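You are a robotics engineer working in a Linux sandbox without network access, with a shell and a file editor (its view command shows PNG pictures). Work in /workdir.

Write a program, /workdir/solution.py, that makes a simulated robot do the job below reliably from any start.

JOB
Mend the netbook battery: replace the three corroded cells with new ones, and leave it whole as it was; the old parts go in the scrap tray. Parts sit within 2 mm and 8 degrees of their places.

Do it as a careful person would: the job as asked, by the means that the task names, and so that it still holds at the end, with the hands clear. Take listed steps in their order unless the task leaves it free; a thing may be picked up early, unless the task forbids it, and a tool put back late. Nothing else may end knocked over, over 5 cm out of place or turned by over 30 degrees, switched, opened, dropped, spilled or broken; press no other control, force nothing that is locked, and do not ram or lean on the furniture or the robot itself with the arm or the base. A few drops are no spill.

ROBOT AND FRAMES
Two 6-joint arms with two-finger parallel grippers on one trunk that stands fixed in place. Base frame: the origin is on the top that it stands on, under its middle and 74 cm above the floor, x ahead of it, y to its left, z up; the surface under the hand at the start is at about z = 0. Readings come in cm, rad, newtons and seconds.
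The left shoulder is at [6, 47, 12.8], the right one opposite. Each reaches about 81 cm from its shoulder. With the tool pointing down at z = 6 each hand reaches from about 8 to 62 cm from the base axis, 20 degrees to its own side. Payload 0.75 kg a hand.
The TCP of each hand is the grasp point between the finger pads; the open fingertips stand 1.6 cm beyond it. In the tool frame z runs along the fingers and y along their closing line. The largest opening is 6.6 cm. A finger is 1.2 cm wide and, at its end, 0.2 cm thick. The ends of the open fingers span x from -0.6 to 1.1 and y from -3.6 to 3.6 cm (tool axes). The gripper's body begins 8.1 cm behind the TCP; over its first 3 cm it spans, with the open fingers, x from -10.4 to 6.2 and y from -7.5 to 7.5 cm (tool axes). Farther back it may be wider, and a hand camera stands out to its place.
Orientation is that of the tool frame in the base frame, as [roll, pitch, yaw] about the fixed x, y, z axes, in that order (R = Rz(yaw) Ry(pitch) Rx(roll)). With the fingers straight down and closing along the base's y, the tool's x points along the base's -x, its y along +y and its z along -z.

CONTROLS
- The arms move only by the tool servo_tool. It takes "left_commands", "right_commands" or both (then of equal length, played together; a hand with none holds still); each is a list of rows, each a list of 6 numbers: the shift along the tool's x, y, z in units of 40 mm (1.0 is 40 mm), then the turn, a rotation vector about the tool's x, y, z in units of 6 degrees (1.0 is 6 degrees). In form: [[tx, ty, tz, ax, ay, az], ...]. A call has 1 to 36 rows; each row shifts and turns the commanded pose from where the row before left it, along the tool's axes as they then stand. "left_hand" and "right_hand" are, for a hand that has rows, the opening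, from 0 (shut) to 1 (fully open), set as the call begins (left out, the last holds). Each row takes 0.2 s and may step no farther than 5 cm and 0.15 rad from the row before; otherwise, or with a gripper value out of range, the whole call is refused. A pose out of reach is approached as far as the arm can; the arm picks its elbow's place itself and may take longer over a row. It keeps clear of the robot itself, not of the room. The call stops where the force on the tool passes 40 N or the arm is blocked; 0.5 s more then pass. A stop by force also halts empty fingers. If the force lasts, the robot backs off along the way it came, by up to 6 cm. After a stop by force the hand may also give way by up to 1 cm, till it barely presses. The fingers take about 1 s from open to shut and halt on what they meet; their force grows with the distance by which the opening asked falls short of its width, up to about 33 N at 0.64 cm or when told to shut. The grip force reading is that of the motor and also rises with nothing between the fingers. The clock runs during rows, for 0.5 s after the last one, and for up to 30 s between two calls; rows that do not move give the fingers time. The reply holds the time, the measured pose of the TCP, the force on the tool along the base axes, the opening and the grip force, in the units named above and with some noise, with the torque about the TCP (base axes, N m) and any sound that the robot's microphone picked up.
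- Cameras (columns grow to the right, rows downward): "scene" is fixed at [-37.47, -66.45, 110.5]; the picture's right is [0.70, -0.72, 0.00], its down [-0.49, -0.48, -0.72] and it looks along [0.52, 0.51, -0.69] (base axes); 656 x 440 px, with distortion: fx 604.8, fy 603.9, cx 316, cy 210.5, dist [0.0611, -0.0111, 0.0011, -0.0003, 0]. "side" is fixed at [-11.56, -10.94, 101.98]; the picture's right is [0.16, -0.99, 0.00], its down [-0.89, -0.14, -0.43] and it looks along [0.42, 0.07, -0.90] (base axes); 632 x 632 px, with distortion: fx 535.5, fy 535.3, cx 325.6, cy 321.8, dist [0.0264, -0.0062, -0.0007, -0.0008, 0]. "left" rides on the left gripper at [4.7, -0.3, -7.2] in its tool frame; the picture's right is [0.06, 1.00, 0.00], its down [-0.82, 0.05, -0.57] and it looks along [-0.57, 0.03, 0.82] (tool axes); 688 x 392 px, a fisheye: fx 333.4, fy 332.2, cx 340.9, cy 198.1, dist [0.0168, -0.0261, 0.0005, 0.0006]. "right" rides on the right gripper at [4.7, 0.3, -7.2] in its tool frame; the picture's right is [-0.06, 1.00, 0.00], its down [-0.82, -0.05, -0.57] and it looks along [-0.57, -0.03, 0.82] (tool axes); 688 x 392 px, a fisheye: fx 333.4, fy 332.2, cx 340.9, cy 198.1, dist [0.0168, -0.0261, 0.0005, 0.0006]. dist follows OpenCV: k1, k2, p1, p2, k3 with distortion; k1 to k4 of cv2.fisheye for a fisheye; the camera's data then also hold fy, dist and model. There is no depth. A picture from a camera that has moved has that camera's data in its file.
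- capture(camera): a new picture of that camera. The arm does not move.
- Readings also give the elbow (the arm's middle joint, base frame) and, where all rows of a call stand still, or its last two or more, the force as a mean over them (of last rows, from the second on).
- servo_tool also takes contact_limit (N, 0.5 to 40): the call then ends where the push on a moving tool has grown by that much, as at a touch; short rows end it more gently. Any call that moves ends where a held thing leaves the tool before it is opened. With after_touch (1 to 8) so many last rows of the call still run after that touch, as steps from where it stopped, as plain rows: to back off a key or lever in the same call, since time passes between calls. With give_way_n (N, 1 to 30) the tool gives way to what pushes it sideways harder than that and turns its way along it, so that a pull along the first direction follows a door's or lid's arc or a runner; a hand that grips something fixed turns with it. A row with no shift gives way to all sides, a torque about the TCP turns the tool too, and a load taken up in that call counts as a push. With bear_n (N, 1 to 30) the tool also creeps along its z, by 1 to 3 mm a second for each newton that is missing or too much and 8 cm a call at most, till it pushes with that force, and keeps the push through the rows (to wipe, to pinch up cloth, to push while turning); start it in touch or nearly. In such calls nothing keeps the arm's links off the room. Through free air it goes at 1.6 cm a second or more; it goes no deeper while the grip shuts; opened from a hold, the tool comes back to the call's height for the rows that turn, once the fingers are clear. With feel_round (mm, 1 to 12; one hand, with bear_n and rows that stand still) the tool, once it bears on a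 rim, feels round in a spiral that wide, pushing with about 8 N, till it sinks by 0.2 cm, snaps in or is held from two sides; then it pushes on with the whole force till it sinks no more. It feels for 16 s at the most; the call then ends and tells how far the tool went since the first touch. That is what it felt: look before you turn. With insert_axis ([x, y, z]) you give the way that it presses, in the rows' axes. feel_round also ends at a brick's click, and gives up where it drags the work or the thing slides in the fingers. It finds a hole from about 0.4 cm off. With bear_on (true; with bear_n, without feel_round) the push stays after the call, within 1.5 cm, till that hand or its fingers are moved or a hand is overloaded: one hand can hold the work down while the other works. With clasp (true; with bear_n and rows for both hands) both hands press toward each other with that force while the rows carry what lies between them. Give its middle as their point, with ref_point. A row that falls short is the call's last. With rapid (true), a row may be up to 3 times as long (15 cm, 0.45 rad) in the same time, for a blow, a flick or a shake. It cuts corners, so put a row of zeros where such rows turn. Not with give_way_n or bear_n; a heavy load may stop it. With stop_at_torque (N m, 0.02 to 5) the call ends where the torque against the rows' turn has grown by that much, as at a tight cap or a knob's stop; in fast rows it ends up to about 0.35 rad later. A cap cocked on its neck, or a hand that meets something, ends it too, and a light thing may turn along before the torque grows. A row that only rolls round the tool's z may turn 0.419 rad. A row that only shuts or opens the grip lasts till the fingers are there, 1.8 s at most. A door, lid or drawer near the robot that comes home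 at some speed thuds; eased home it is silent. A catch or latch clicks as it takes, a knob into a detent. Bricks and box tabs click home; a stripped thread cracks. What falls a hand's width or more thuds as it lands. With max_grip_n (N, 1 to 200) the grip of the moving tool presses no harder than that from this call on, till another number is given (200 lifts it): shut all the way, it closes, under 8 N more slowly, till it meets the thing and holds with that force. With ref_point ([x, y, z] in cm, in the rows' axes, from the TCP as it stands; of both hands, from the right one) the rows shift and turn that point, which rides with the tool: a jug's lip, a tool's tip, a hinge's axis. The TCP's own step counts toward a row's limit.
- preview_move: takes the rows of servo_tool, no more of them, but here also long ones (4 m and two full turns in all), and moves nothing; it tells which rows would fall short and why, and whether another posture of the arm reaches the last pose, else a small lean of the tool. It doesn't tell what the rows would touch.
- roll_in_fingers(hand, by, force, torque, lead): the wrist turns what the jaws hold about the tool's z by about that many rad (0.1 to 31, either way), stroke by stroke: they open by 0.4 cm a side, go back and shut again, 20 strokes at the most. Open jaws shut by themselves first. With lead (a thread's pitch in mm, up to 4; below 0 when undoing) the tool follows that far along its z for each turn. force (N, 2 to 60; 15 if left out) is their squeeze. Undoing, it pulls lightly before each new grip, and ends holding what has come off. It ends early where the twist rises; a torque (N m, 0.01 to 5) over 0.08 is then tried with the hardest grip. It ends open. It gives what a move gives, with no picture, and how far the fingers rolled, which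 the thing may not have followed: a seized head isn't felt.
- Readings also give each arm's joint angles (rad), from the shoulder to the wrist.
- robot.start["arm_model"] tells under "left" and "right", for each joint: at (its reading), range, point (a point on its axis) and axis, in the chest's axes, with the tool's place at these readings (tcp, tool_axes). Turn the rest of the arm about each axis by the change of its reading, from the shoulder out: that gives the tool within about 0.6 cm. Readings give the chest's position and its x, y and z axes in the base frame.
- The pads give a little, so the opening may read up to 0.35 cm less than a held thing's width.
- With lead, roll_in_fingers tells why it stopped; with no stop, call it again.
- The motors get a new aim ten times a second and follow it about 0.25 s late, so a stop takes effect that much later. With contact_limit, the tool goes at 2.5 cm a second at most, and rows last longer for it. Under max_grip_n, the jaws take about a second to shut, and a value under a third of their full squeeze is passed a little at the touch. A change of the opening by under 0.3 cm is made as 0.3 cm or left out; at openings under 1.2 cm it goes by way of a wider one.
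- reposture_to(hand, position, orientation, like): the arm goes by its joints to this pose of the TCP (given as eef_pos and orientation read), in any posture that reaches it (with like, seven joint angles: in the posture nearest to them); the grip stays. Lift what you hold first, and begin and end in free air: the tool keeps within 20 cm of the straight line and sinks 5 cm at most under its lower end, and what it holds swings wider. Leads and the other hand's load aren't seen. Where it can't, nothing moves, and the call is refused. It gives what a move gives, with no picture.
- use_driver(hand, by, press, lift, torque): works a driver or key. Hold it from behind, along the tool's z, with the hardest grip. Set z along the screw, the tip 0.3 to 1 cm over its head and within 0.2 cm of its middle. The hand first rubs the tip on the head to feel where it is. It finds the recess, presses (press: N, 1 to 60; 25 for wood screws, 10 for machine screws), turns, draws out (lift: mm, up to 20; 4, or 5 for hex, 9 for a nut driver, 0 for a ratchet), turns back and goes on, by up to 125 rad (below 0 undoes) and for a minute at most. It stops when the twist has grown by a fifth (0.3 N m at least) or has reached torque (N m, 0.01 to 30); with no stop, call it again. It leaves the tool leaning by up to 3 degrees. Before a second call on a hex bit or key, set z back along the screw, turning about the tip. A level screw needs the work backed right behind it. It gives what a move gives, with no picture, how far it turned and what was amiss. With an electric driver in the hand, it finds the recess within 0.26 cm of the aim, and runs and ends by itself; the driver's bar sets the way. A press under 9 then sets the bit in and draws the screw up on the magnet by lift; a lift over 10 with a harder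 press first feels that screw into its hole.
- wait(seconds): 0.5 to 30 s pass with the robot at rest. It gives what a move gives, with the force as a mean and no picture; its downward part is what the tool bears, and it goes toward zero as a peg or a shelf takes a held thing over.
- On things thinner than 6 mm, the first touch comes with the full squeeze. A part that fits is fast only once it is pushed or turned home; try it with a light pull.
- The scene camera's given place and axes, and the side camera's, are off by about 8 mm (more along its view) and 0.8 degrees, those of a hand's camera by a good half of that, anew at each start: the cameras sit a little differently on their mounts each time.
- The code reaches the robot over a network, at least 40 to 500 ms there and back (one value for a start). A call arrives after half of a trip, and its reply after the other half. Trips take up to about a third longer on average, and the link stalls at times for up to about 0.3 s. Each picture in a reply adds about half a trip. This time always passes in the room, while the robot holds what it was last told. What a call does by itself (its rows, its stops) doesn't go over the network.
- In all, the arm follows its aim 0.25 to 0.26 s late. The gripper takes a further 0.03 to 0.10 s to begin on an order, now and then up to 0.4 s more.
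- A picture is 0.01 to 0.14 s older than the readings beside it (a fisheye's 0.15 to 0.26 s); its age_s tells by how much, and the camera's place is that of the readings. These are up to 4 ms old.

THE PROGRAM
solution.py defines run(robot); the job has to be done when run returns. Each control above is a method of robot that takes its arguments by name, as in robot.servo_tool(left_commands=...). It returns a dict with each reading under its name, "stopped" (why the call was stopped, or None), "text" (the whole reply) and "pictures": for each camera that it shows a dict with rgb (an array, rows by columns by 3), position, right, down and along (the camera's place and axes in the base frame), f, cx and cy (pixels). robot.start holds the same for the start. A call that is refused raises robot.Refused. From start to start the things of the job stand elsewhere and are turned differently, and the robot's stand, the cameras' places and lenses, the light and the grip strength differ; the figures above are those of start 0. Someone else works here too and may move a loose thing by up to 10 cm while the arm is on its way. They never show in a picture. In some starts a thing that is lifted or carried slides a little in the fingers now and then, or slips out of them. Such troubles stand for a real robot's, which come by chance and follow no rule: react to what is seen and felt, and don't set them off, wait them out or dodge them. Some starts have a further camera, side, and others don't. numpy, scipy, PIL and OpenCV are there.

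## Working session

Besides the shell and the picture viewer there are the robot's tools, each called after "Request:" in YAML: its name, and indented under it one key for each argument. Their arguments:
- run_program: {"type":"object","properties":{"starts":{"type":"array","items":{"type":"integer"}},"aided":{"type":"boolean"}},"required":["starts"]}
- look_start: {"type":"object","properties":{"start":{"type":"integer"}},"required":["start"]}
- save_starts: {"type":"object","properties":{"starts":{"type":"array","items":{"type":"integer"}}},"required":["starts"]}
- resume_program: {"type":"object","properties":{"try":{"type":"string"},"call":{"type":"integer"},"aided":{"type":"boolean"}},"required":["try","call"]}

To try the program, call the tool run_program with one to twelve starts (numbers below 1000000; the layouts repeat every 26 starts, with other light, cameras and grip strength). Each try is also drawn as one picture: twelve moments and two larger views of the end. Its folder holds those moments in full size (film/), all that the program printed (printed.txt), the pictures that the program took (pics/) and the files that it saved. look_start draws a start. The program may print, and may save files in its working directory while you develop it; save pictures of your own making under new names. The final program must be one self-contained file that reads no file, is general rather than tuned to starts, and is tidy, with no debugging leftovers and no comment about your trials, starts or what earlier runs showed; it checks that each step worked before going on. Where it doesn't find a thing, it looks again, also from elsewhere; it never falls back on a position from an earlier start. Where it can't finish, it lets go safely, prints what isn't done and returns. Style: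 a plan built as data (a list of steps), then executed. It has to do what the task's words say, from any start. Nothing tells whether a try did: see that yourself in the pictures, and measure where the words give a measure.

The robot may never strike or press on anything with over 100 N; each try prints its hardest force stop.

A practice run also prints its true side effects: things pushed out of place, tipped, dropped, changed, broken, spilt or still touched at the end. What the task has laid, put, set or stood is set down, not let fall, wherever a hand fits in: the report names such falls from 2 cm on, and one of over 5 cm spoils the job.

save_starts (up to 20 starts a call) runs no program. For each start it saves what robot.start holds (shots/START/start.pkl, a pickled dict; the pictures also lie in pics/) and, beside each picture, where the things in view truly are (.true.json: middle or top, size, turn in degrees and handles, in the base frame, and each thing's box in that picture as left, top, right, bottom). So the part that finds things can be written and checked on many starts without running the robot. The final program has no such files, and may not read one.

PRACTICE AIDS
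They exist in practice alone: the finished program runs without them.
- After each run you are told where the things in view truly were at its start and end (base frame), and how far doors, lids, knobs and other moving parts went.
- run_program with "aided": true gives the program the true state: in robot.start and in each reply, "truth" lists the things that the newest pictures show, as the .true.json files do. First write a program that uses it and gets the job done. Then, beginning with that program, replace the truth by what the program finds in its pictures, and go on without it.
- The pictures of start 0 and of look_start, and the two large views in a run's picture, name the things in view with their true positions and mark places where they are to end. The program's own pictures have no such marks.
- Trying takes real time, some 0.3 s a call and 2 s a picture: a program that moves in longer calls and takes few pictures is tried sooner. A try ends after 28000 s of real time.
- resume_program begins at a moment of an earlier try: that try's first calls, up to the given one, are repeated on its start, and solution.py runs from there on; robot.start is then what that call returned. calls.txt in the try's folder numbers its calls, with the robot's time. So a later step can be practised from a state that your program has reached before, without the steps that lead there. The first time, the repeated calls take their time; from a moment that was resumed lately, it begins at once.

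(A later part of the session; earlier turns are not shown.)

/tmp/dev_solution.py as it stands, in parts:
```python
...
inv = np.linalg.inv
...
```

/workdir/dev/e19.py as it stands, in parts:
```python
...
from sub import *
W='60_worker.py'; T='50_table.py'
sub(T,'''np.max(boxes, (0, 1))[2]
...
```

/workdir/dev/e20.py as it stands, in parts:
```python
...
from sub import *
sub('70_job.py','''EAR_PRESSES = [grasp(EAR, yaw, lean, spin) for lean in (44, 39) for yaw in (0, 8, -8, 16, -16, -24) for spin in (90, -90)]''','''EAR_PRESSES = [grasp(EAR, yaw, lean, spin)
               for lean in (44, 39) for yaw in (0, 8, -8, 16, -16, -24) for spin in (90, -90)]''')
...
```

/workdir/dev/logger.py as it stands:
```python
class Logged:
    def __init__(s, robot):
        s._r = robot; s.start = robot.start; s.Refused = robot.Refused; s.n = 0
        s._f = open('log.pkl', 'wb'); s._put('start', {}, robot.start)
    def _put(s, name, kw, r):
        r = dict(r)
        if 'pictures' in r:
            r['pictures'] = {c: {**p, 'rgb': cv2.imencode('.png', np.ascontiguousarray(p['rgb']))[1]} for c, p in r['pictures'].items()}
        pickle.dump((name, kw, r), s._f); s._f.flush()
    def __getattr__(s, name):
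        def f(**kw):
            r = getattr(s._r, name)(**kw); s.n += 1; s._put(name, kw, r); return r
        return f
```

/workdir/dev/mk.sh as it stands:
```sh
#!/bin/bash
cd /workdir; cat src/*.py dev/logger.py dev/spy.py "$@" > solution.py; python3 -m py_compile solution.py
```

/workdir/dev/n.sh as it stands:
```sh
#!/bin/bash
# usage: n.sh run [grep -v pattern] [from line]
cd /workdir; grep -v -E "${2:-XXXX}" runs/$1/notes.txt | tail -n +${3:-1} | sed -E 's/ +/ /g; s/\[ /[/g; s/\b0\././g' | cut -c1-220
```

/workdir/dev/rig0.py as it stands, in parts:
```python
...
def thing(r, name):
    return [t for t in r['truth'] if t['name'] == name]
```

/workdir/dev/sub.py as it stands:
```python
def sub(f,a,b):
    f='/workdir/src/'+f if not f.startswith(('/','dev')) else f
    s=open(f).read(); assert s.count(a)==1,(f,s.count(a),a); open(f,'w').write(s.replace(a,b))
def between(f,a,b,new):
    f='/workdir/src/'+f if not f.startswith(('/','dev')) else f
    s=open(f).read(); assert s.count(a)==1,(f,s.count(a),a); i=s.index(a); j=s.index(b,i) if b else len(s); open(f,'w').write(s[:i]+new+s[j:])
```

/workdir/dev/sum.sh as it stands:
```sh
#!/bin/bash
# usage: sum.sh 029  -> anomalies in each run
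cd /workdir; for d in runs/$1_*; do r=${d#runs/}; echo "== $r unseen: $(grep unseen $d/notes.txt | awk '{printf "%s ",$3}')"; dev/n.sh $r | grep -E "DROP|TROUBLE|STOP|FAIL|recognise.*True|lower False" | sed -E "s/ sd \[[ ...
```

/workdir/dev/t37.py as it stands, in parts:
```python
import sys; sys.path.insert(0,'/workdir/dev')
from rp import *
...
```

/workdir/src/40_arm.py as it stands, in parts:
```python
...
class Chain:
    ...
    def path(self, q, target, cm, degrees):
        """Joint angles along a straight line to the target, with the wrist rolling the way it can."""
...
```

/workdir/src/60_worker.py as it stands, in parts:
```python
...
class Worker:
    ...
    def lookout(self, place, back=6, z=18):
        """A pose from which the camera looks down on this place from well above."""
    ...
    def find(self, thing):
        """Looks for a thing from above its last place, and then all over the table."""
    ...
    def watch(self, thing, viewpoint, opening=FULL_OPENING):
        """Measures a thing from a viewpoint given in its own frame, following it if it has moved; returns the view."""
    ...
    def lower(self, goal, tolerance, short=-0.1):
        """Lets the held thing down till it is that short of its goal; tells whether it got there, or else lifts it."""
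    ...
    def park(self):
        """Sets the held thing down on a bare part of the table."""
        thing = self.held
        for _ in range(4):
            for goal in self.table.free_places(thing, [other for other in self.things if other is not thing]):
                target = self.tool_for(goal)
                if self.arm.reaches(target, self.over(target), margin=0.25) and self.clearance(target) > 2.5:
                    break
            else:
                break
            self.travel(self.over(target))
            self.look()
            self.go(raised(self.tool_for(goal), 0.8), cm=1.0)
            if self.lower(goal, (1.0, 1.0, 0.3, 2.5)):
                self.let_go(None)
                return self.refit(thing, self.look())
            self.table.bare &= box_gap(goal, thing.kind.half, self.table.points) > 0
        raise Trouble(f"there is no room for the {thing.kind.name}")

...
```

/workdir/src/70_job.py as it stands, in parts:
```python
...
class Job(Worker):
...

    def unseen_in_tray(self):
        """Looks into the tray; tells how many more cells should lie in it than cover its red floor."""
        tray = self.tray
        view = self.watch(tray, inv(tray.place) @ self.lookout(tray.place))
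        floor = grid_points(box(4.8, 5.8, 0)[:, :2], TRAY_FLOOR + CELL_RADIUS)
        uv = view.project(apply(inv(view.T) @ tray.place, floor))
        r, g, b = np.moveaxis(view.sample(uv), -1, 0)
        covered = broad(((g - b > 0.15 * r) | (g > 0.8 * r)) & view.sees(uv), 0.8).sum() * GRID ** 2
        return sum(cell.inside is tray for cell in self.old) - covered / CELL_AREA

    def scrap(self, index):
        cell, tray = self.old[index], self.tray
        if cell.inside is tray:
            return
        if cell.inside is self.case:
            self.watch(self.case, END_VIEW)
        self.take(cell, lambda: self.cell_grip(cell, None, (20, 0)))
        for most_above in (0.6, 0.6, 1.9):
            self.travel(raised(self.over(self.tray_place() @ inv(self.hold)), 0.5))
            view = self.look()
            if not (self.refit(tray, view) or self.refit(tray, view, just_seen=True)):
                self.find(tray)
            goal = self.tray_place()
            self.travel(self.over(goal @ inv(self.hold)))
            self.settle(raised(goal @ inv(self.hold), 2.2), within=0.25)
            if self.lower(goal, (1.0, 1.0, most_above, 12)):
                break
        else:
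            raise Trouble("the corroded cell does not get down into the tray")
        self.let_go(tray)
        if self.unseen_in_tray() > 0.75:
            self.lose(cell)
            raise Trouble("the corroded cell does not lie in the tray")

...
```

Request:
run_program:
  starts: [152,157,160,161,162,163,164,165,166,167,168,169]

```text
start 152: the program ran to its end; ended at 529 s after 352 calls; force stops 0; side effects: none; picture: runs/038_start152/film.png
truly, at the start (base frame, cm): green cell middle [45.6, 36.5, 0.9], turned -81.0 degrees; green cell middle [20.6, 41.4, 0.9], turned -119.0 degrees; green cell middle [39.6, 12.2, 0.9], turned -90.0 degrees; battery lid middle [30.6, 18.0, 2.2], turned -90.0 degrees; scrap tray top [24.6, -7.5, 0.4], turned -114.0 degrees; cell rest middle [32.6, 41.5, 0.7], turned -90.0 degrees; battery case middle [30.6, 18.0, 1.4], turned -90.0 degrees; battery leaflet middle [58.0, 9.4, 13.3], turned -81.0 degrees
truly, at the end (base frame, cm): green cell middle [30.8, 17.6, 1.2], turned -90.0 degrees; green cell middle [30.7, 24.5, 1.2], turned -90.0 degrees; green cell middle [30.7, 10.8, 1.2], turned -90.0 degrees; battery lid middle [30.7, 17.7, 2.2], turned -90.0 degrees; corroded cell middle [24.5, -7.5, 1.3], turned -112.0 degrees; corroded cell middle [27.6, -8.9, 1.3], turned -113.0 degrees; corroded cell middle [21.7, -6.5, 1.3], turned -113.0 degrees; scrap tray top [24.7, -7.5, 0.4], turned -113.0 degrees; cell rest middle [32.6, 41.5, 0.7], turned -90.0 degrees; battery case middle [30.7, 17.7, 1.4], turned -90.0 degrees; scrap tray middle [24.7, -7.5, 1.2], turned -113.0 degrees; battery leaflet middle [58.0, 9.4, 13.3], turned -81.0 degrees
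The battery is mended.

start 157: the program ran to its end; ended at 771 s after 363 calls; force stops 0; side effects: none; picture: runs/038_start157/film.png
truly, at the start (base frame, cm): green cell middle [25.7, 35.4, 0.9], turned -139.0 degrees; green cell middle [27.4, 20.0, 0.9], turned 59.0 degrees; green cell middle [11.5, 28.5, 0.9], turned 61.0 degrees; battery lid middle [20.6, 18.0, 2.2], turned -90.0 degrees; scrap tray top [23.5, -10.0, 0.4], turned -59.0 degrees; scrap tray middle [23.5, -10.0, 1.2], turned -59.0 degrees; battery leaflet middle [49.1, 15.0, 13.3], turned -95.0 degrees; battery case middle [20.6, 18.0, 1.4], turned -90.0 degrees; cell rest middle [25.4, 43.0, 0.7], turned -82.0 degrees
truly, at the end (base frame, cm): green cell middle [21.0, 24.7, 1.1], turned -90.0 degrees; green cell middle [21.1, 10.9, 1.2], turned -90.0 degrees; green cell middle [21.0, 17.8, 1.2], turned -89.0 degrees; battery lid middle [21.0, 17.8, 2.2], turned -90.0 degrees; corroded cell middle [22.5, -9.6, 1.3], turned 122.0 degrees; corroded cell middle [26.2, -8.6, 1.3], turned -59.0 degrees; corroded cell middle [20.8, -11.7, 1.3], turned -59.0 degrees; scrap tray top [23.5, -10.0, 0.4], turned -59.0 degrees; cell rest middle [25.4, 43.0, 0.7], turned -82.0 degrees; battery case middle [21.0, 17.8, 1.4], turned -90.0 degrees; battery leaflet middle [49.1, 15.0, 13.3], turned -95.0 degrees; scrap tray middle [23.5, -10.0, 1.2], turned -59.0 degrees
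The battery is mended.

start 160: the program ran to its end; ended at 581 s after 373 calls; force stops 0; side effects: none; picture: runs/038_start160/film.png
truly, at the start (base frame, cm): green cell middle [45.8, 49.3, 0.9], turned -174.0 degrees; green cell middle [40.0, 17.9, 0.9], turned -104.0 degrees; green cell middle [23.1, 29.2, 0.9], turned -69.0 degrees; battery lid middle [30.6, 18.0, 2.2], turned -90.0 degrees; scrap tray top [29.9, -6.2, 0.4], turned -67.0 degrees; cell rest middle [32.6, 41.5, 0.7], turned -90.0 degrees; battery case middle [30.6, 18.0, 1.4], turned -90.0 degrees
truly, at the end (base frame, cm): green cell middle [30.6, 24.4, 1.1], turned -90.0 degrees; green cell middle [30.7, 10.5, 1.2], turned -89.0 degrees; green cell middle [30.7, 17.5, 1.2], turned -90.0 degrees; battery lid middle [30.6, 17.4, 2.2], turned -90.0 degrees; corroded cell middle [30.6, -6.0, 1.3], turned -56.0 degrees; corroded cell middle [32.8, -4.3, 1.3], turned -56.0 degrees; corroded cell middle [26.7, -7.2, 1.3], turned -77.0 degrees; scrap tray top [29.9, -6.2, 0.4], turned -67.0 degrees; battery case middle [30.6, 17.4, 1.4], turned -90.0 degrees; cell rest middle [32.6, 41.5, 0.7], turned -90.0 degrees; scrap tray middle [29.9, -6.2, 1.2], turned -67.0 degrees; battery leaflet middle [57.9, 13.1, 13.3], turned -94.0 degrees
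The battery is mended.

start 161: the program ran to its end; ended at 599 s after 348 calls; force stops 0; side effects: none; picture: runs/038_start161/film.png
truly, at the start (base frame, cm): green cell middle [37.9, 22.6, 0.9], turned -83.0 degrees; green cell middle [24.4, 5.8, 0.9], turned 118.0 degrees; green cell middle [10.1, 23.6, 0.9], turned 30.0 degrees; battery lid middle [30.6, 18.0, 2.2], turned -90.0 degrees; scrap tray top [29.7, -7.5, 0.4], turned -59.0 degrees; cell rest middle [32.6, 41.5, 0.7], turned -90.0 degrees; battery case middle [30.6, 18.0, 1.4], turned -90.0 degrees
truly, at the end (base frame, cm): green cell middle [30.9, 18.0, 1.2], turned -89.0 degrees; green cell middle [30.9, 11.1, 1.2], turned -89.0 degrees; green cell middle [30.8, 25.0, 1.2], turned -89.0 degrees; battery lid middle [30.8, 18.0, 2.2], turned -89.0 degrees; corroded cell middle [28.9, -8.0, 1.3], turned -59.0 degrees; corroded cell middle [31.6, -6.6, 1.3], turned -59.0 degrees; corroded cell middle [26.5, -9.7, 1.3], turned -60.0 degrees; scrap tray top [29.8, -7.5, 0.4], turned -59.0 degrees; battery case middle [30.8, 18.0, 1.4], turned -89.0 degrees; cell rest middle [32.6, 41.5, 0.7], turned -90.0 degrees; scrap tray middle [29.8, -7.5, 1.2], turned -59.0 degrees; battery leaflet middle [59.8, 8.8, 13.3], turned -89.0 degrees
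The battery is mended.

start 162: the program ran to its end; ended at 616 s after 348 calls; force stops 0; side effects: none; picture: runs/038_start162/film.png
truly, at the start (base frame, cm): green cell middle [38.3, 28.7, 0.9], turned 94.0 degrees; green cell middle [19.1, 25.5, 0.9], turned -96.0 degrees; green cell middle [9.6, 32.4, 0.9], turned -112.0 degrees; battery lid middle [30.6, 18.0, 2.2], turned -90.0 degrees; scrap tray top [19.0, 3.5, 0.4], turned -96.0 degrees; cell rest middle [32.6, 41.5, 0.7], turned -90.0 degrees; battery case middle [30.6, 18.0, 1.4], turned -90.0 degrees
truly, at the end (base frame, cm): green cell middle [30.8, 17.2, 1.2], turned -89.0 degrees; green cell middle [30.9, 10.3, 1.2], turned -89.0 degrees; green cell middle [30.7, 24.1, 1.2], turned -89.0 degrees; battery lid middle [30.8, 17.1, 2.2], turned -89.0 degrees; corroded cell middle [18.5, 3.5, 1.3], turned 84.0 degrees; corroded cell middle [22.5, 3.2, 1.3], turned 84.0 degrees; corroded cell middle [15.8, 3.9, 1.3], turned 83.0 degrees; scrap tray top [19.0, 3.5, 0.4], turned -96.0 degrees; battery case middle [30.8, 17.1, 1.4], turned -89.0 degrees; cell rest middle [32.6, 41.5, 0.7], turned -90.0 degrees; scrap tray middle [19.0, 3.5, 1.2], turned -96.0 degrees; battery leaflet middle [53.1, 6.0, 13.3], turned -85.0 degrees
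The battery is mended.

start 163: the program ran to its end; ended at 536 s after 335 calls; force stops 0; side effects: none; picture: runs/038_start163/film.png
truly, at the start (base frame, cm): green cell middle [12.5, 25.7, 0.9], turned 161.0 degrees; green cell middle [20.4, 14.0, 0.9], turned -10.0 degrees; green cell middle [38.7, 4.5, 0.9], turned -95.0 degrees; battery lid middle [30.6, 18.0, 2.2], turned -90.0 degrees; scrap tray top [24.7, -6.5, 0.4], turned -108.0 degrees; cell rest middle [32.6, 41.5, 0.7], turned -90.0 degrees; battery leaflet middle [56.2, 24.0, 13.3], turned -91.0 degrees; battery case middle [30.6, 18.0, 1.4], turned -90.0 degrees
truly, at the end (base frame, cm): green cell middle [30.6, 24.6, 1.2], turned -90.0 degrees; green cell middle [30.6, 17.8, 1.1], turned -90.0 degrees; green cell middle [30.6, 10.9, 1.2], turned -90.0 degrees; battery lid middle [30.6, 17.8, 2.2], turned -90.0 degrees; corroded cell middle [24.6, -6.5, 1.3], turned -118.0 degrees; corroded cell middle [27.7, -7.7, 1.3], turned -109.0 degrees; corroded cell middle [21.5, -5.7, 1.3], turned -109.0 degrees; scrap tray top [24.7, -6.5, 0.4], turned -108.0 degrees; cell rest middle [32.6, 41.5, 0.7], turned -90.0 degrees; battery case middle [30.6, 17.8, 1.4], turned -90.0 degrees; battery leaflet middle [56.2, 24.0, 13.3], turned -91.0 degrees; scrap tray middle [24.7, -6.5, 1.2], turned -108.0 degrees
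The battery is mended.

start 164: the program ran to its end; ended at 534 s after 353 calls; force stops 0; side effects: none; picture: runs/038_start164/film.png
truly, at the start (base frame, cm): green cell middle [40.1, 11.7, 0.9], turned -14.0 degrees; green cell middle [41.1, 49.7, 0.9], turned -47.0 degrees; green cell middle [38.5, 35.3, 0.9], turned -62.0 degrees; battery lid middle [30.6, 23.0, 2.2], turned -90.0 degrees; scrap tray top [38.8, -5.0, 0.4], turned -74.0 degrees; battery case middle [30.6, 23.0, 1.4], turned -90.0 degrees; cell rest middle [30.2, 49.3, 0.7], turned -87.0 degrees; battery leaflet middle [61.2, 26.7, 13.3], turned -92.0 degrees
truly, at the end (base frame, cm): green cell middle [30.4, 16.1, 1.2], turned -88.0 degrees; green cell middle [30.1, 30.0, 1.2], turned -88.0 degrees; green cell middle [30.3, 23.1, 1.2], turned -88.0 degrees; battery lid middle [30.2, 23.0, 2.2], turned -88.0 degrees; corroded cell middle [39.7, -4.9, 1.3], turned -74.0 degrees; corroded cell middle [41.9, -4.2, 1.3], turned -74.0 degrees; corroded cell middle [35.4, -6.1, 1.3], turned -74.0 degrees; scrap tray top [38.8, -5.0, 0.4], turned -74.0 degrees; battery case middle [30.2, 23.0, 1.4], turned -88.0 degrees; cell rest middle [30.2, 49.3, 0.7], turned -87.0 degrees; battery leaflet middle [61.2, 26.7, 13.3], turned -92.0 degrees; scrap tray middle [38.8, -5.0, 1.2], turned -74.0 degrees
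The battery is mended.

start 165: the program ran to its end; ended at 539 s after 386 calls; force stops 0; side effects: none; picture: runs/038_start165/film.png
truly, at the start (base frame, cm): green cell middle [37.9, 21.8, 0.9], turned 91.0 degrees; green cell middle [34.0, 53.6, 0.9], turned -45.0 degrees; green cell middle [21.2, 45.8, 0.9], turned -92.0 degrees; battery lid middle [30.6, 18.0, 2.2], turned -90.0 degrees; scrap tray top [31.3, -7.5, 0.4], turned -73.0 degrees; cell rest middle [32.6, 41.5, 0.7], turned -90.0 degrees; battery case middle [30.6, 18.0, 1.4], turned -90.0 degrees; battery leaflet middle [58.2, 9.2, 13.3], turned -95.0 degrees
truly, at the end (base frame, cm): green cell middle [30.9, 10.9, 1.2], turned -89.0 degrees; green cell middle [30.7, 24.7, 1.2], turned -90.0 degrees; green cell middle [30.7, 17.8, 1.2], turned -89.0 degrees; battery lid middle [30.8, 17.8, 2.2], turned -89.0 degrees; corroded cell middle [31.8, -7.0, 1.3], turned 96.0 degrees; corroded cell middle [27.9, -8.6, 1.3], turned 106.0 degrees; corroded cell middle [34.2, -6.6, 1.3], turned -73.0 degrees; scrap tray top [31.3, -7.5, 0.4], turned -73.0 degrees; cell rest middle [32.6, 41.5, 0.7], turned -90.0 degrees; battery case middle [30.8, 17.8, 1.4], turned -89.0 degrees; scrap tray middle [31.3, -7.5, 1.2], turned -73.0 degrees; battery leaflet middle [58.2, 9.2, 13.3], turned -95.0 degrees
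put corroded cell 2 in the scrap tray: the corroded cell slipped out of the
The battery is mended.

start 166: the program ran to its end; ended at 602 s after 412 calls; force stops 0; side effects: none; picture: runs/038_start166/film.png
truly, at the start (base frame, cm): green cell middle [49.5, 22.7, 0.9], turned -99.0 degrees; green cell middle [46.9, 33.1, 0.9], turned 164.0 degrees; green cell middle [42.6, 49.9, 0.9], turned -22.0 degrees; battery lid middle [35.6, 18.0, 2.2], turned -90.0 degrees; scrap tray top [41.3, -8.9, 0.4], turned -96.0 degrees; cell rest middle [37.6, 41.5, 0.7], turned -90.0 degrees; battery case middle [35.6, 18.0, 1.4], turned -90.0 degrees; battery leaflet middle [65.0, 15.8, 13.3], turned -96.0 degrees; scrap tray middle [41.3, -8.9, 1.2], turned -96.0 degrees
truly, at the end (base frame, cm): green cell middle [35.6, 10.6, 1.2], turned -89.0 degrees; green cell middle [35.5, 17.5, 1.2], turned -89.0 degrees; green cell middle [35.3, 24.4, 1.2], turned -89.0 degrees; battery lid middle [35.5, 17.5, 2.2], turned -89.0 degrees; corroded cell middle [46.5, -9.7, 1.3], turned -94.0 degrees; corroded cell middle [42.4, -8.3, 1.3], turned -95.0 degrees; corroded cell middle [38.6, -8.9, 1.3], turned -96.0 degrees; scrap tray top [41.3, -9.1, 0.4], turned -96.0 degrees; cell rest middle [37.6, 41.5, 0.7], turned -90.0 degrees; battery case middle [35.5, 17.5, 1.4], turned -89.0 degrees; scrap tray middle [41.3, -9.1, 1.2], turned -96.0 degrees
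lay new cell 3 in, red end to plus: the new cell has swung round in the fin
The battery is mended.

start 167: the program ran to its end; ended at 495 s after 356 calls; force stops 0; side effects: none; picture: runs/038_start167/film.png
truly, at the start (base frame, cm): green cell middle [46.9, 15.6, 0.9], turned -61.0 degrees; green cell middle [22.9, 22.3, 0.9], turned 57.0 degrees; green cell middle [58.6, 43.3, 0.9], turned -10.0 degrees; battery lid middle [35.6, 18.0, 2.2], turned -90.0 degrees; scrap tray top [31.8, -7.3, 0.4], turned -114.0 degrees; cell rest middle [37.6, 41.5, 0.7], turned -90.0 degrees; battery case middle [35.6, 18.0, 1.4], turned -90.0 degrees; scrap tray middle [31.8, -7.3, 1.2], turned -114.0 degrees
truly, at the end (base frame, cm): green cell middle [35.4, 10.8, 1.2], turned -91.0 degrees; green cell middle [35.5, 17.7, 1.2], turned -91.0 degrees; green cell middle [35.6, 24.6, 1.2], turned -90.0 degrees; battery lid middle [35.5, 17.7, 2.2], turned -91.0 degrees; corroded cell middle [32.5, -7.5, 1.3], turned 65.0 degrees; corroded cell middle [34.7, -8.1, 1.3], turned -114.0 degrees; corroded cell middle [28.5, -6.2, 1.3], turned -113.0 degrees; scrap tray top [31.8, -7.4, 0.4], turned -113.0 degrees; cell rest middle [37.6, 41.5, 0.7], turned -90.0 degrees; battery case middle [35.5, 17.7, 1.4], turned -91.0 degrees; scrap tray middle [31.8, -7.4, 1.2], turned -113.0 degrees
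take the lid off: the lid slipped out of the fingers
put corroded cell 3 in the scrap tray: the corroded cell slipped out of the
The battery is mended.

start 168: the program ran to its end; ended at 521 s after 333 calls; force stops 0; side effects: none; picture: runs/038_start168/film.png
truly, at the start (base frame, cm): green cell middle [44.4, 34.6, 0.9], turned -117.0 degrees; green cell middle [43.5, 15.3, 0.9], turned 133.0 degrees; green cell middle [39.5, 49.8, 0.9], turned -175.0 degrees; battery lid middle [30.6, 18.0, 2.2], turned -90.0 degrees; scrap tray top [32.2, -8.3, 0.4], turned -115.0 degrees; cell rest middle [32.6, 41.5, 0.7], turned -90.0 degrees; battery case middle [30.6, 18.0, 1.4], turned -90.0 degrees; scrap tray middle [32.2, -8.3, 1.2], turned -115.0 degrees
truly, at the end (base frame, cm): green cell middle [30.7, 17.8, 1.1], turned -90.0 degrees; green cell middle [30.9, 10.9, 1.2], turned -90.0 degrees; green cell middle [30.8, 24.6, 1.2], turned -89.0 degrees; battery lid middle [30.8, 17.8, 2.2], turned -89.0 degrees; corroded cell middle [32.2, -8.4, 1.3], turned -116.0 degrees; corroded cell middle [35.7, -9.9, 1.3], turned -115.0 degrees; corroded cell middle [29.3, -7.1, 1.3], turned -114.0 degrees; scrap tray top [32.2, -8.3, 0.4], turned -115.0 degrees; battery case middle [30.8, 17.8, 1.4], turned -90.0 degrees; cell rest middle [32.6, 41.5, 0.7], turned -90.0 degrees; scrap tray middle [32.2, -8.3, 1.2], turned -115.0 degrees; battery leaflet middle [60.0, 11.1, 13.3], turned -95.0 degrees
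The battery is mended.

start 169: the program ran to its end; ended at 543 s after 334 calls; force stops 0; side effects: none; picture: runs/038_start169/film.png
truly, at the start (base frame, cm): green cell middle [22.1, 45.5, 0.9], turned 42.0 degrees; green cell middle [21.8, 29.6, 0.9], turned -31.0 degrees; green cell middle [50.0, 34.1, 0.9], turned -162.0 degrees; battery lid middle [30.6, 18.0, 2.2], turned -90.0 degrees; scrap tray top [21.9, -6.6, 0.4], turned -101.0 degrees; scrap tray middle [21.9, -6.6, 1.2], turned -101.0 degrees; battery case middle [30.6, 18.0, 1.4], turned -90.0 degrees; battery leaflet middle [56.0, 6.8, 13.3], turned -104.0 degrees; cell rest middle [32.6, 41.5, 0.7], turned -90.0 degrees
truly, at the end (base frame, cm): green cell middle [30.4, 24.4, 1.2], turned -89.0 degrees; green cell middle [30.5, 10.7, 1.2], turned -89.0 degrees; green cell middle [30.3, 17.6, 1.2], turned -89.0 degrees; battery lid middle [30.4, 17.5, 2.2], turned -89.0 degrees; corroded cell middle [22.0, -6.6, 1.3], turned -110.0 degrees; corroded cell middle [25.1, -7.3, 1.3], turned -101.0 degrees; corroded cell middle [18.9, -6.3, 1.3], turned -101.0 degrees; scrap tray top [21.9, -6.6, 0.4], turned -101.0 degrees; battery case middle [30.4, 17.5, 1.4], turned -89.0 degrees; cell rest middle [32.6, 41.5, 0.7], turned -90.0 degrees; scrap tray middle [21.9, -6.6, 1.2], turned -101.0 degrees; battery leaflet middle [56.0, 6.8, 13.3], turned -104.0 degrees
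The battery is mended.
```

```bash
cd /workdir; dev/sum.sh 038 120; for w in "put the board back" "put the lid on"; do for d in runs/038_*; do awk -v w="STEP $w" -v n=${d#runs/*_start} '$0~w{k=1} k&&/grip \(0/{g=1} g&&/refit case/{gsub(/[][]/," "); print $15; exit}' $d/notes.txt; done | sort -n | tr '\n' ' '; echo; done;  for d in runs/038_*; do grep -E "push l -4.*snap" $d/notes.txt | head -1 | awk '{gsub(/[][]/," "); printf "%s ", $11}'; done
```

```text
== 038_start152 unseen: -0.03 0.03 0.02 0.01 
== 038_start157 unseen: 0.05 0.01 -0.04 -0.07 
== 038_start160 unseen: -0.02 -0.01 -0.07 -0.06 
[315] refit lid FAIL (20.03 12.73 .01 y-88.4) sh .00 iv .85 n 13
[317] recognise lid True (17.78 3.21 -.01 y-88.9)
== 038_start161 unseen: -0.05 0.02 -0.04 -0.04 
[239] refit new cell FAIL (10.21 23.80 .88 y30.2) sh .00 iv 1.00 n 0
[241] recognise new cell True (3.08 17.59 .86 y31.0)
== 038_start162 unseen: -0.05 -0.04 -0.14 -0.18 
== 038_start163 unseen: -0.08 -0.08 -0.13 -0.10 
== 038_start164 unseen: -0.12 -0.17 -0.30 -0.29 
== 038_start165 unseen: -0.01 -0.01 -0.03 0.02 0.02 
[129] STOP left stopped in row 7 (left hand): the held thing left the tool; the commanded pose is now the measured one [
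[129] TROUBLE the corroded cell slipped out of the fingers ['scrap:1573', 'take:1286', 'rise:1136', 'go:1090', 'check_ho
[135] recognise corroded cell True (30.30 17.11 1.87 y-90.5 p-6.2)
[316] lower False (30.20 16.98 2.15 y-90.1) [.06 .13 .33 .57]
== 038_start166 unseen: 0.05 0.09 0.08 0.07 
[123] refit scrap tray FAIL (41.40 -9.64 -.05 y83.6) sh .00 iv .00 n 0
[123] refit scrap tray FAIL (41.40 -9.64 -.05 y83.6) sh .00 iv .00 n 0
[143] recognise scrap tray True (41.37 -9.68 .00 y83.7)
[267] lower False (35.70 24.13 1.26 y-89.7) [.25 .11 1.18 26.46]
[267] TROUBLE the new cell has swung round in the fingers ['fit_cell:1635', 'seat:1340']
[273] lower False (23.00 24.00 .90 y-89.7) [.04 .06 .03 2.81]
[279] lower False (18.00 24.00 .90 y-89.3) [.02 . .03 2.52]
[285] lower False (13.00 24.00 .90 y-89.3) [.08 .02 .07 2.7 ]
[347] lower False (35.82 16.96 2.11 y-89.7) [.14 .21 .68 .48]
== 038_start167 unseen: 0.02 -0.07 -0.07 -0.13 -0.16 
[62] STOP left stopped in row 7 (left hand): the held thing left the tool; the commanded pose is now the measured one []
[62] TROUBLE the lid slipped out of the fingers ['take_lid_off:1517', 'park:1326', 'travel:1125', 'go:1090', 'check_hold
[66] recognise lid True (27.64 12.86 -.05 y-104.5)
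[149] STOP left stopped in row 6 (left hand): the held thing left the tool; the commanded pose is now the measured one [
[149] TROUBLE the corroded cell slipped out of the fingers ['scrap:1573', 'take:1286', 'rise:1136', 'go:1090', 'check_ho
[155] recognise corroded cell True (35.09 23.90 1.84 y-91.4 p5.9)
== 038_start168 unseen: -0.06 -0.20 -0.30 -0.32 
== 038_start169 unseen: 0.00 -0.02 0.03 0.00 
43 43 44 45 45 47 47 49 50 52 72 77 
66 75 80 91 93 93 94 100 103 106 107 108 
18.6 14.5 27.6 28.6 27.3 33.2 23.2 14.9 23.6 19.4 18.5 19.8 
```

```bash
cd /workdir; for d in runs/03[358]_*; do awk -v n=${d#runs/*_start} '/STEP put the board back/{k=1} /STEP put the lid on/{k=0} k&&/lineup/{gsub(/[][]/," ");l=$3" "$4" "$8} k&&/sink/{gsub(/[][]/," ");s=$4" | "$5" "$6" "$10" f "$13} k&&/lower/{gsub(/[][]/," "); print $3,n,"lineup",l,"sink",s,"=>",$9,$10,$11,$12}' $d/notes.txt; done | sort | awk '$1=="False"||NR%3==0'; python3 dev/rp.py 038_start166 123,125,143 0.55 0,0,688,392 3
```

```text
False 141 lineup -0.09 0.15 -0.18 sink 0.34 | -0.21 0.18 -0.19 f 7.2 => 0.16 0.24 0.64 0.61
False 153 lineup -0.12 0.08 0.12 sink 0.36 | -0.16 -0.07 0.26 f 5.3 => 0.03 0.17 0.6 1.29
False 154 lineup -0.09 0.06 0.11 sink 0.42 | -0.14 0.06 0.07 f 5.4 => 0.18 0.26 0.61 0.59
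False 155 lineup -0.12 0.09 0.22 sink 0.37 | -0.21 0.17 0.22 f 7.1 => 0.23 0.25 0.67 0.48
False 159 lineup -0.12 0.12 0.03 sink 0.35 | -0.14 -0.05 0.06 f 8.8 => 0.04 0.11 0.46 3.98
False 165 lineup -0.06 0.11 -0.03 sink 0.26 | -0.02 0.03 -0.03 f 1.3 => 0.06 0.13 0.33 0.57
False 166 lineup -0.04 0.02 -0.02 sink 0.35 | -0.2 0.14 -0.03 f 6.5 => 0.14 0.21 0.68 0.48
True 140 lineup -0.06 0.11 0.09 sink -0.09 | 0.05 -0.03 0.08 f 1. => 0.01 0. 0.11 0.3
True 143 lineup -0.07 0.07 0.14 sink 0.00 | 0.04 -0.06 0.13 f 2.8 => 0.07 0.04 0.14 0.94
True 146 lineup -0.07 0.03 0.13 sink 0.01 | -0.06 0.03 0.13 f 3.8 => 0.06 0. 0.13 0.4
True 148 lineup -0.09 0.22 -0.09 sink -0.18 | 0.04 -0.07 0.1 f 3. => 0.13 0.12 0.11 0.38
True 151 lineup -0.03 0.05 -0.11 sink 0.02 | 0.03 -0.05 0.21 f 3.6 => 0.02 0.02 0.07 0.45
True 153 lineup -0.06 0.02 -0.1 sink -0.08 | 0.05 -0.07 0.36 f 4.8 => 0.05 0.07 0.08 0.49
True 156 lineup 0.02 -0.1 0.17 sink -0.01 | -0.04 -0.06 0.2 f 3. => 0.06 0.11 0.25 0.09
True 158 lineup -0.05 0.1 -0.31 sink -0.20 | 0.04 -0.02 -0.27 f 2.2 => 0.15 0.11 0.13 0.32
True 161 lineup -0.11 0.1 0.13 sink 0.10 | 0.02 -0.04 0.14 f 3.2 => 0.11 0.02 -0. 0.61
True 164 lineup -0.11 0.11 -0.11 sink 0.17 | -0.09 0.02 0.05 f 2.1 => 0.05 0.03 0.09 0.42
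True 167 lineup -0.13 0.12 -0.25 sink -0.05 | -0.07 0.03 -0.22 f 2. => 0.03 0.1 0.15 0.18
log ends
```

View /workdir/view/a.png

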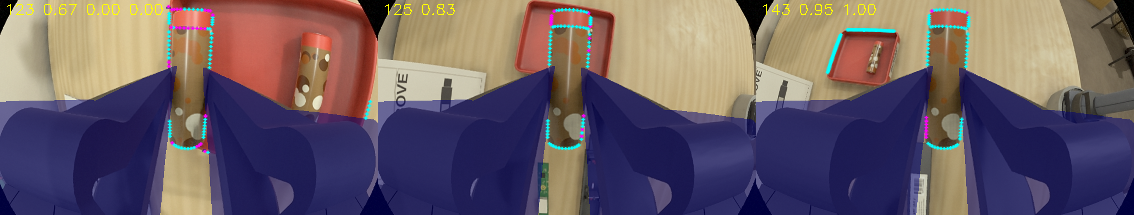

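```bash
cd /workdir; cat > /tmp/e.py <<'E'
import sys; sys.path.insert(0,'/workdir/dev')
from sub import *
sub('60_worker.py','self.lower(goal, (1.0, 1.0, 0.3, 2.5))','self.lower(goal, (1.0, 1.0, 0.3, 1.0 + 15 / thing.kind.half[0]))')
sub('70_job.py','''                self.find(tray)
''','''                self.watch_tray()
''')
sub('70_job.py','''        tray = self.tray
        view = self.watch(tray, inv(tray.place) @ self.lookout(tray.place))
''','''        tray, view = self.tray, self.watch_tray()
''')
sub('70_job.py','''    def unseen_in_tray(self):
''','''    def watch_tray(self):
        return self.watch(self.tray, inv(self.tray.place) @ self.lookout(self.tray.place))

    def unseen_in_tray(self):
''')
E
python3 /tmp/e.py; dev/mk.sh; awk 'length>120' src/*.py
```

```text
(no output)
```

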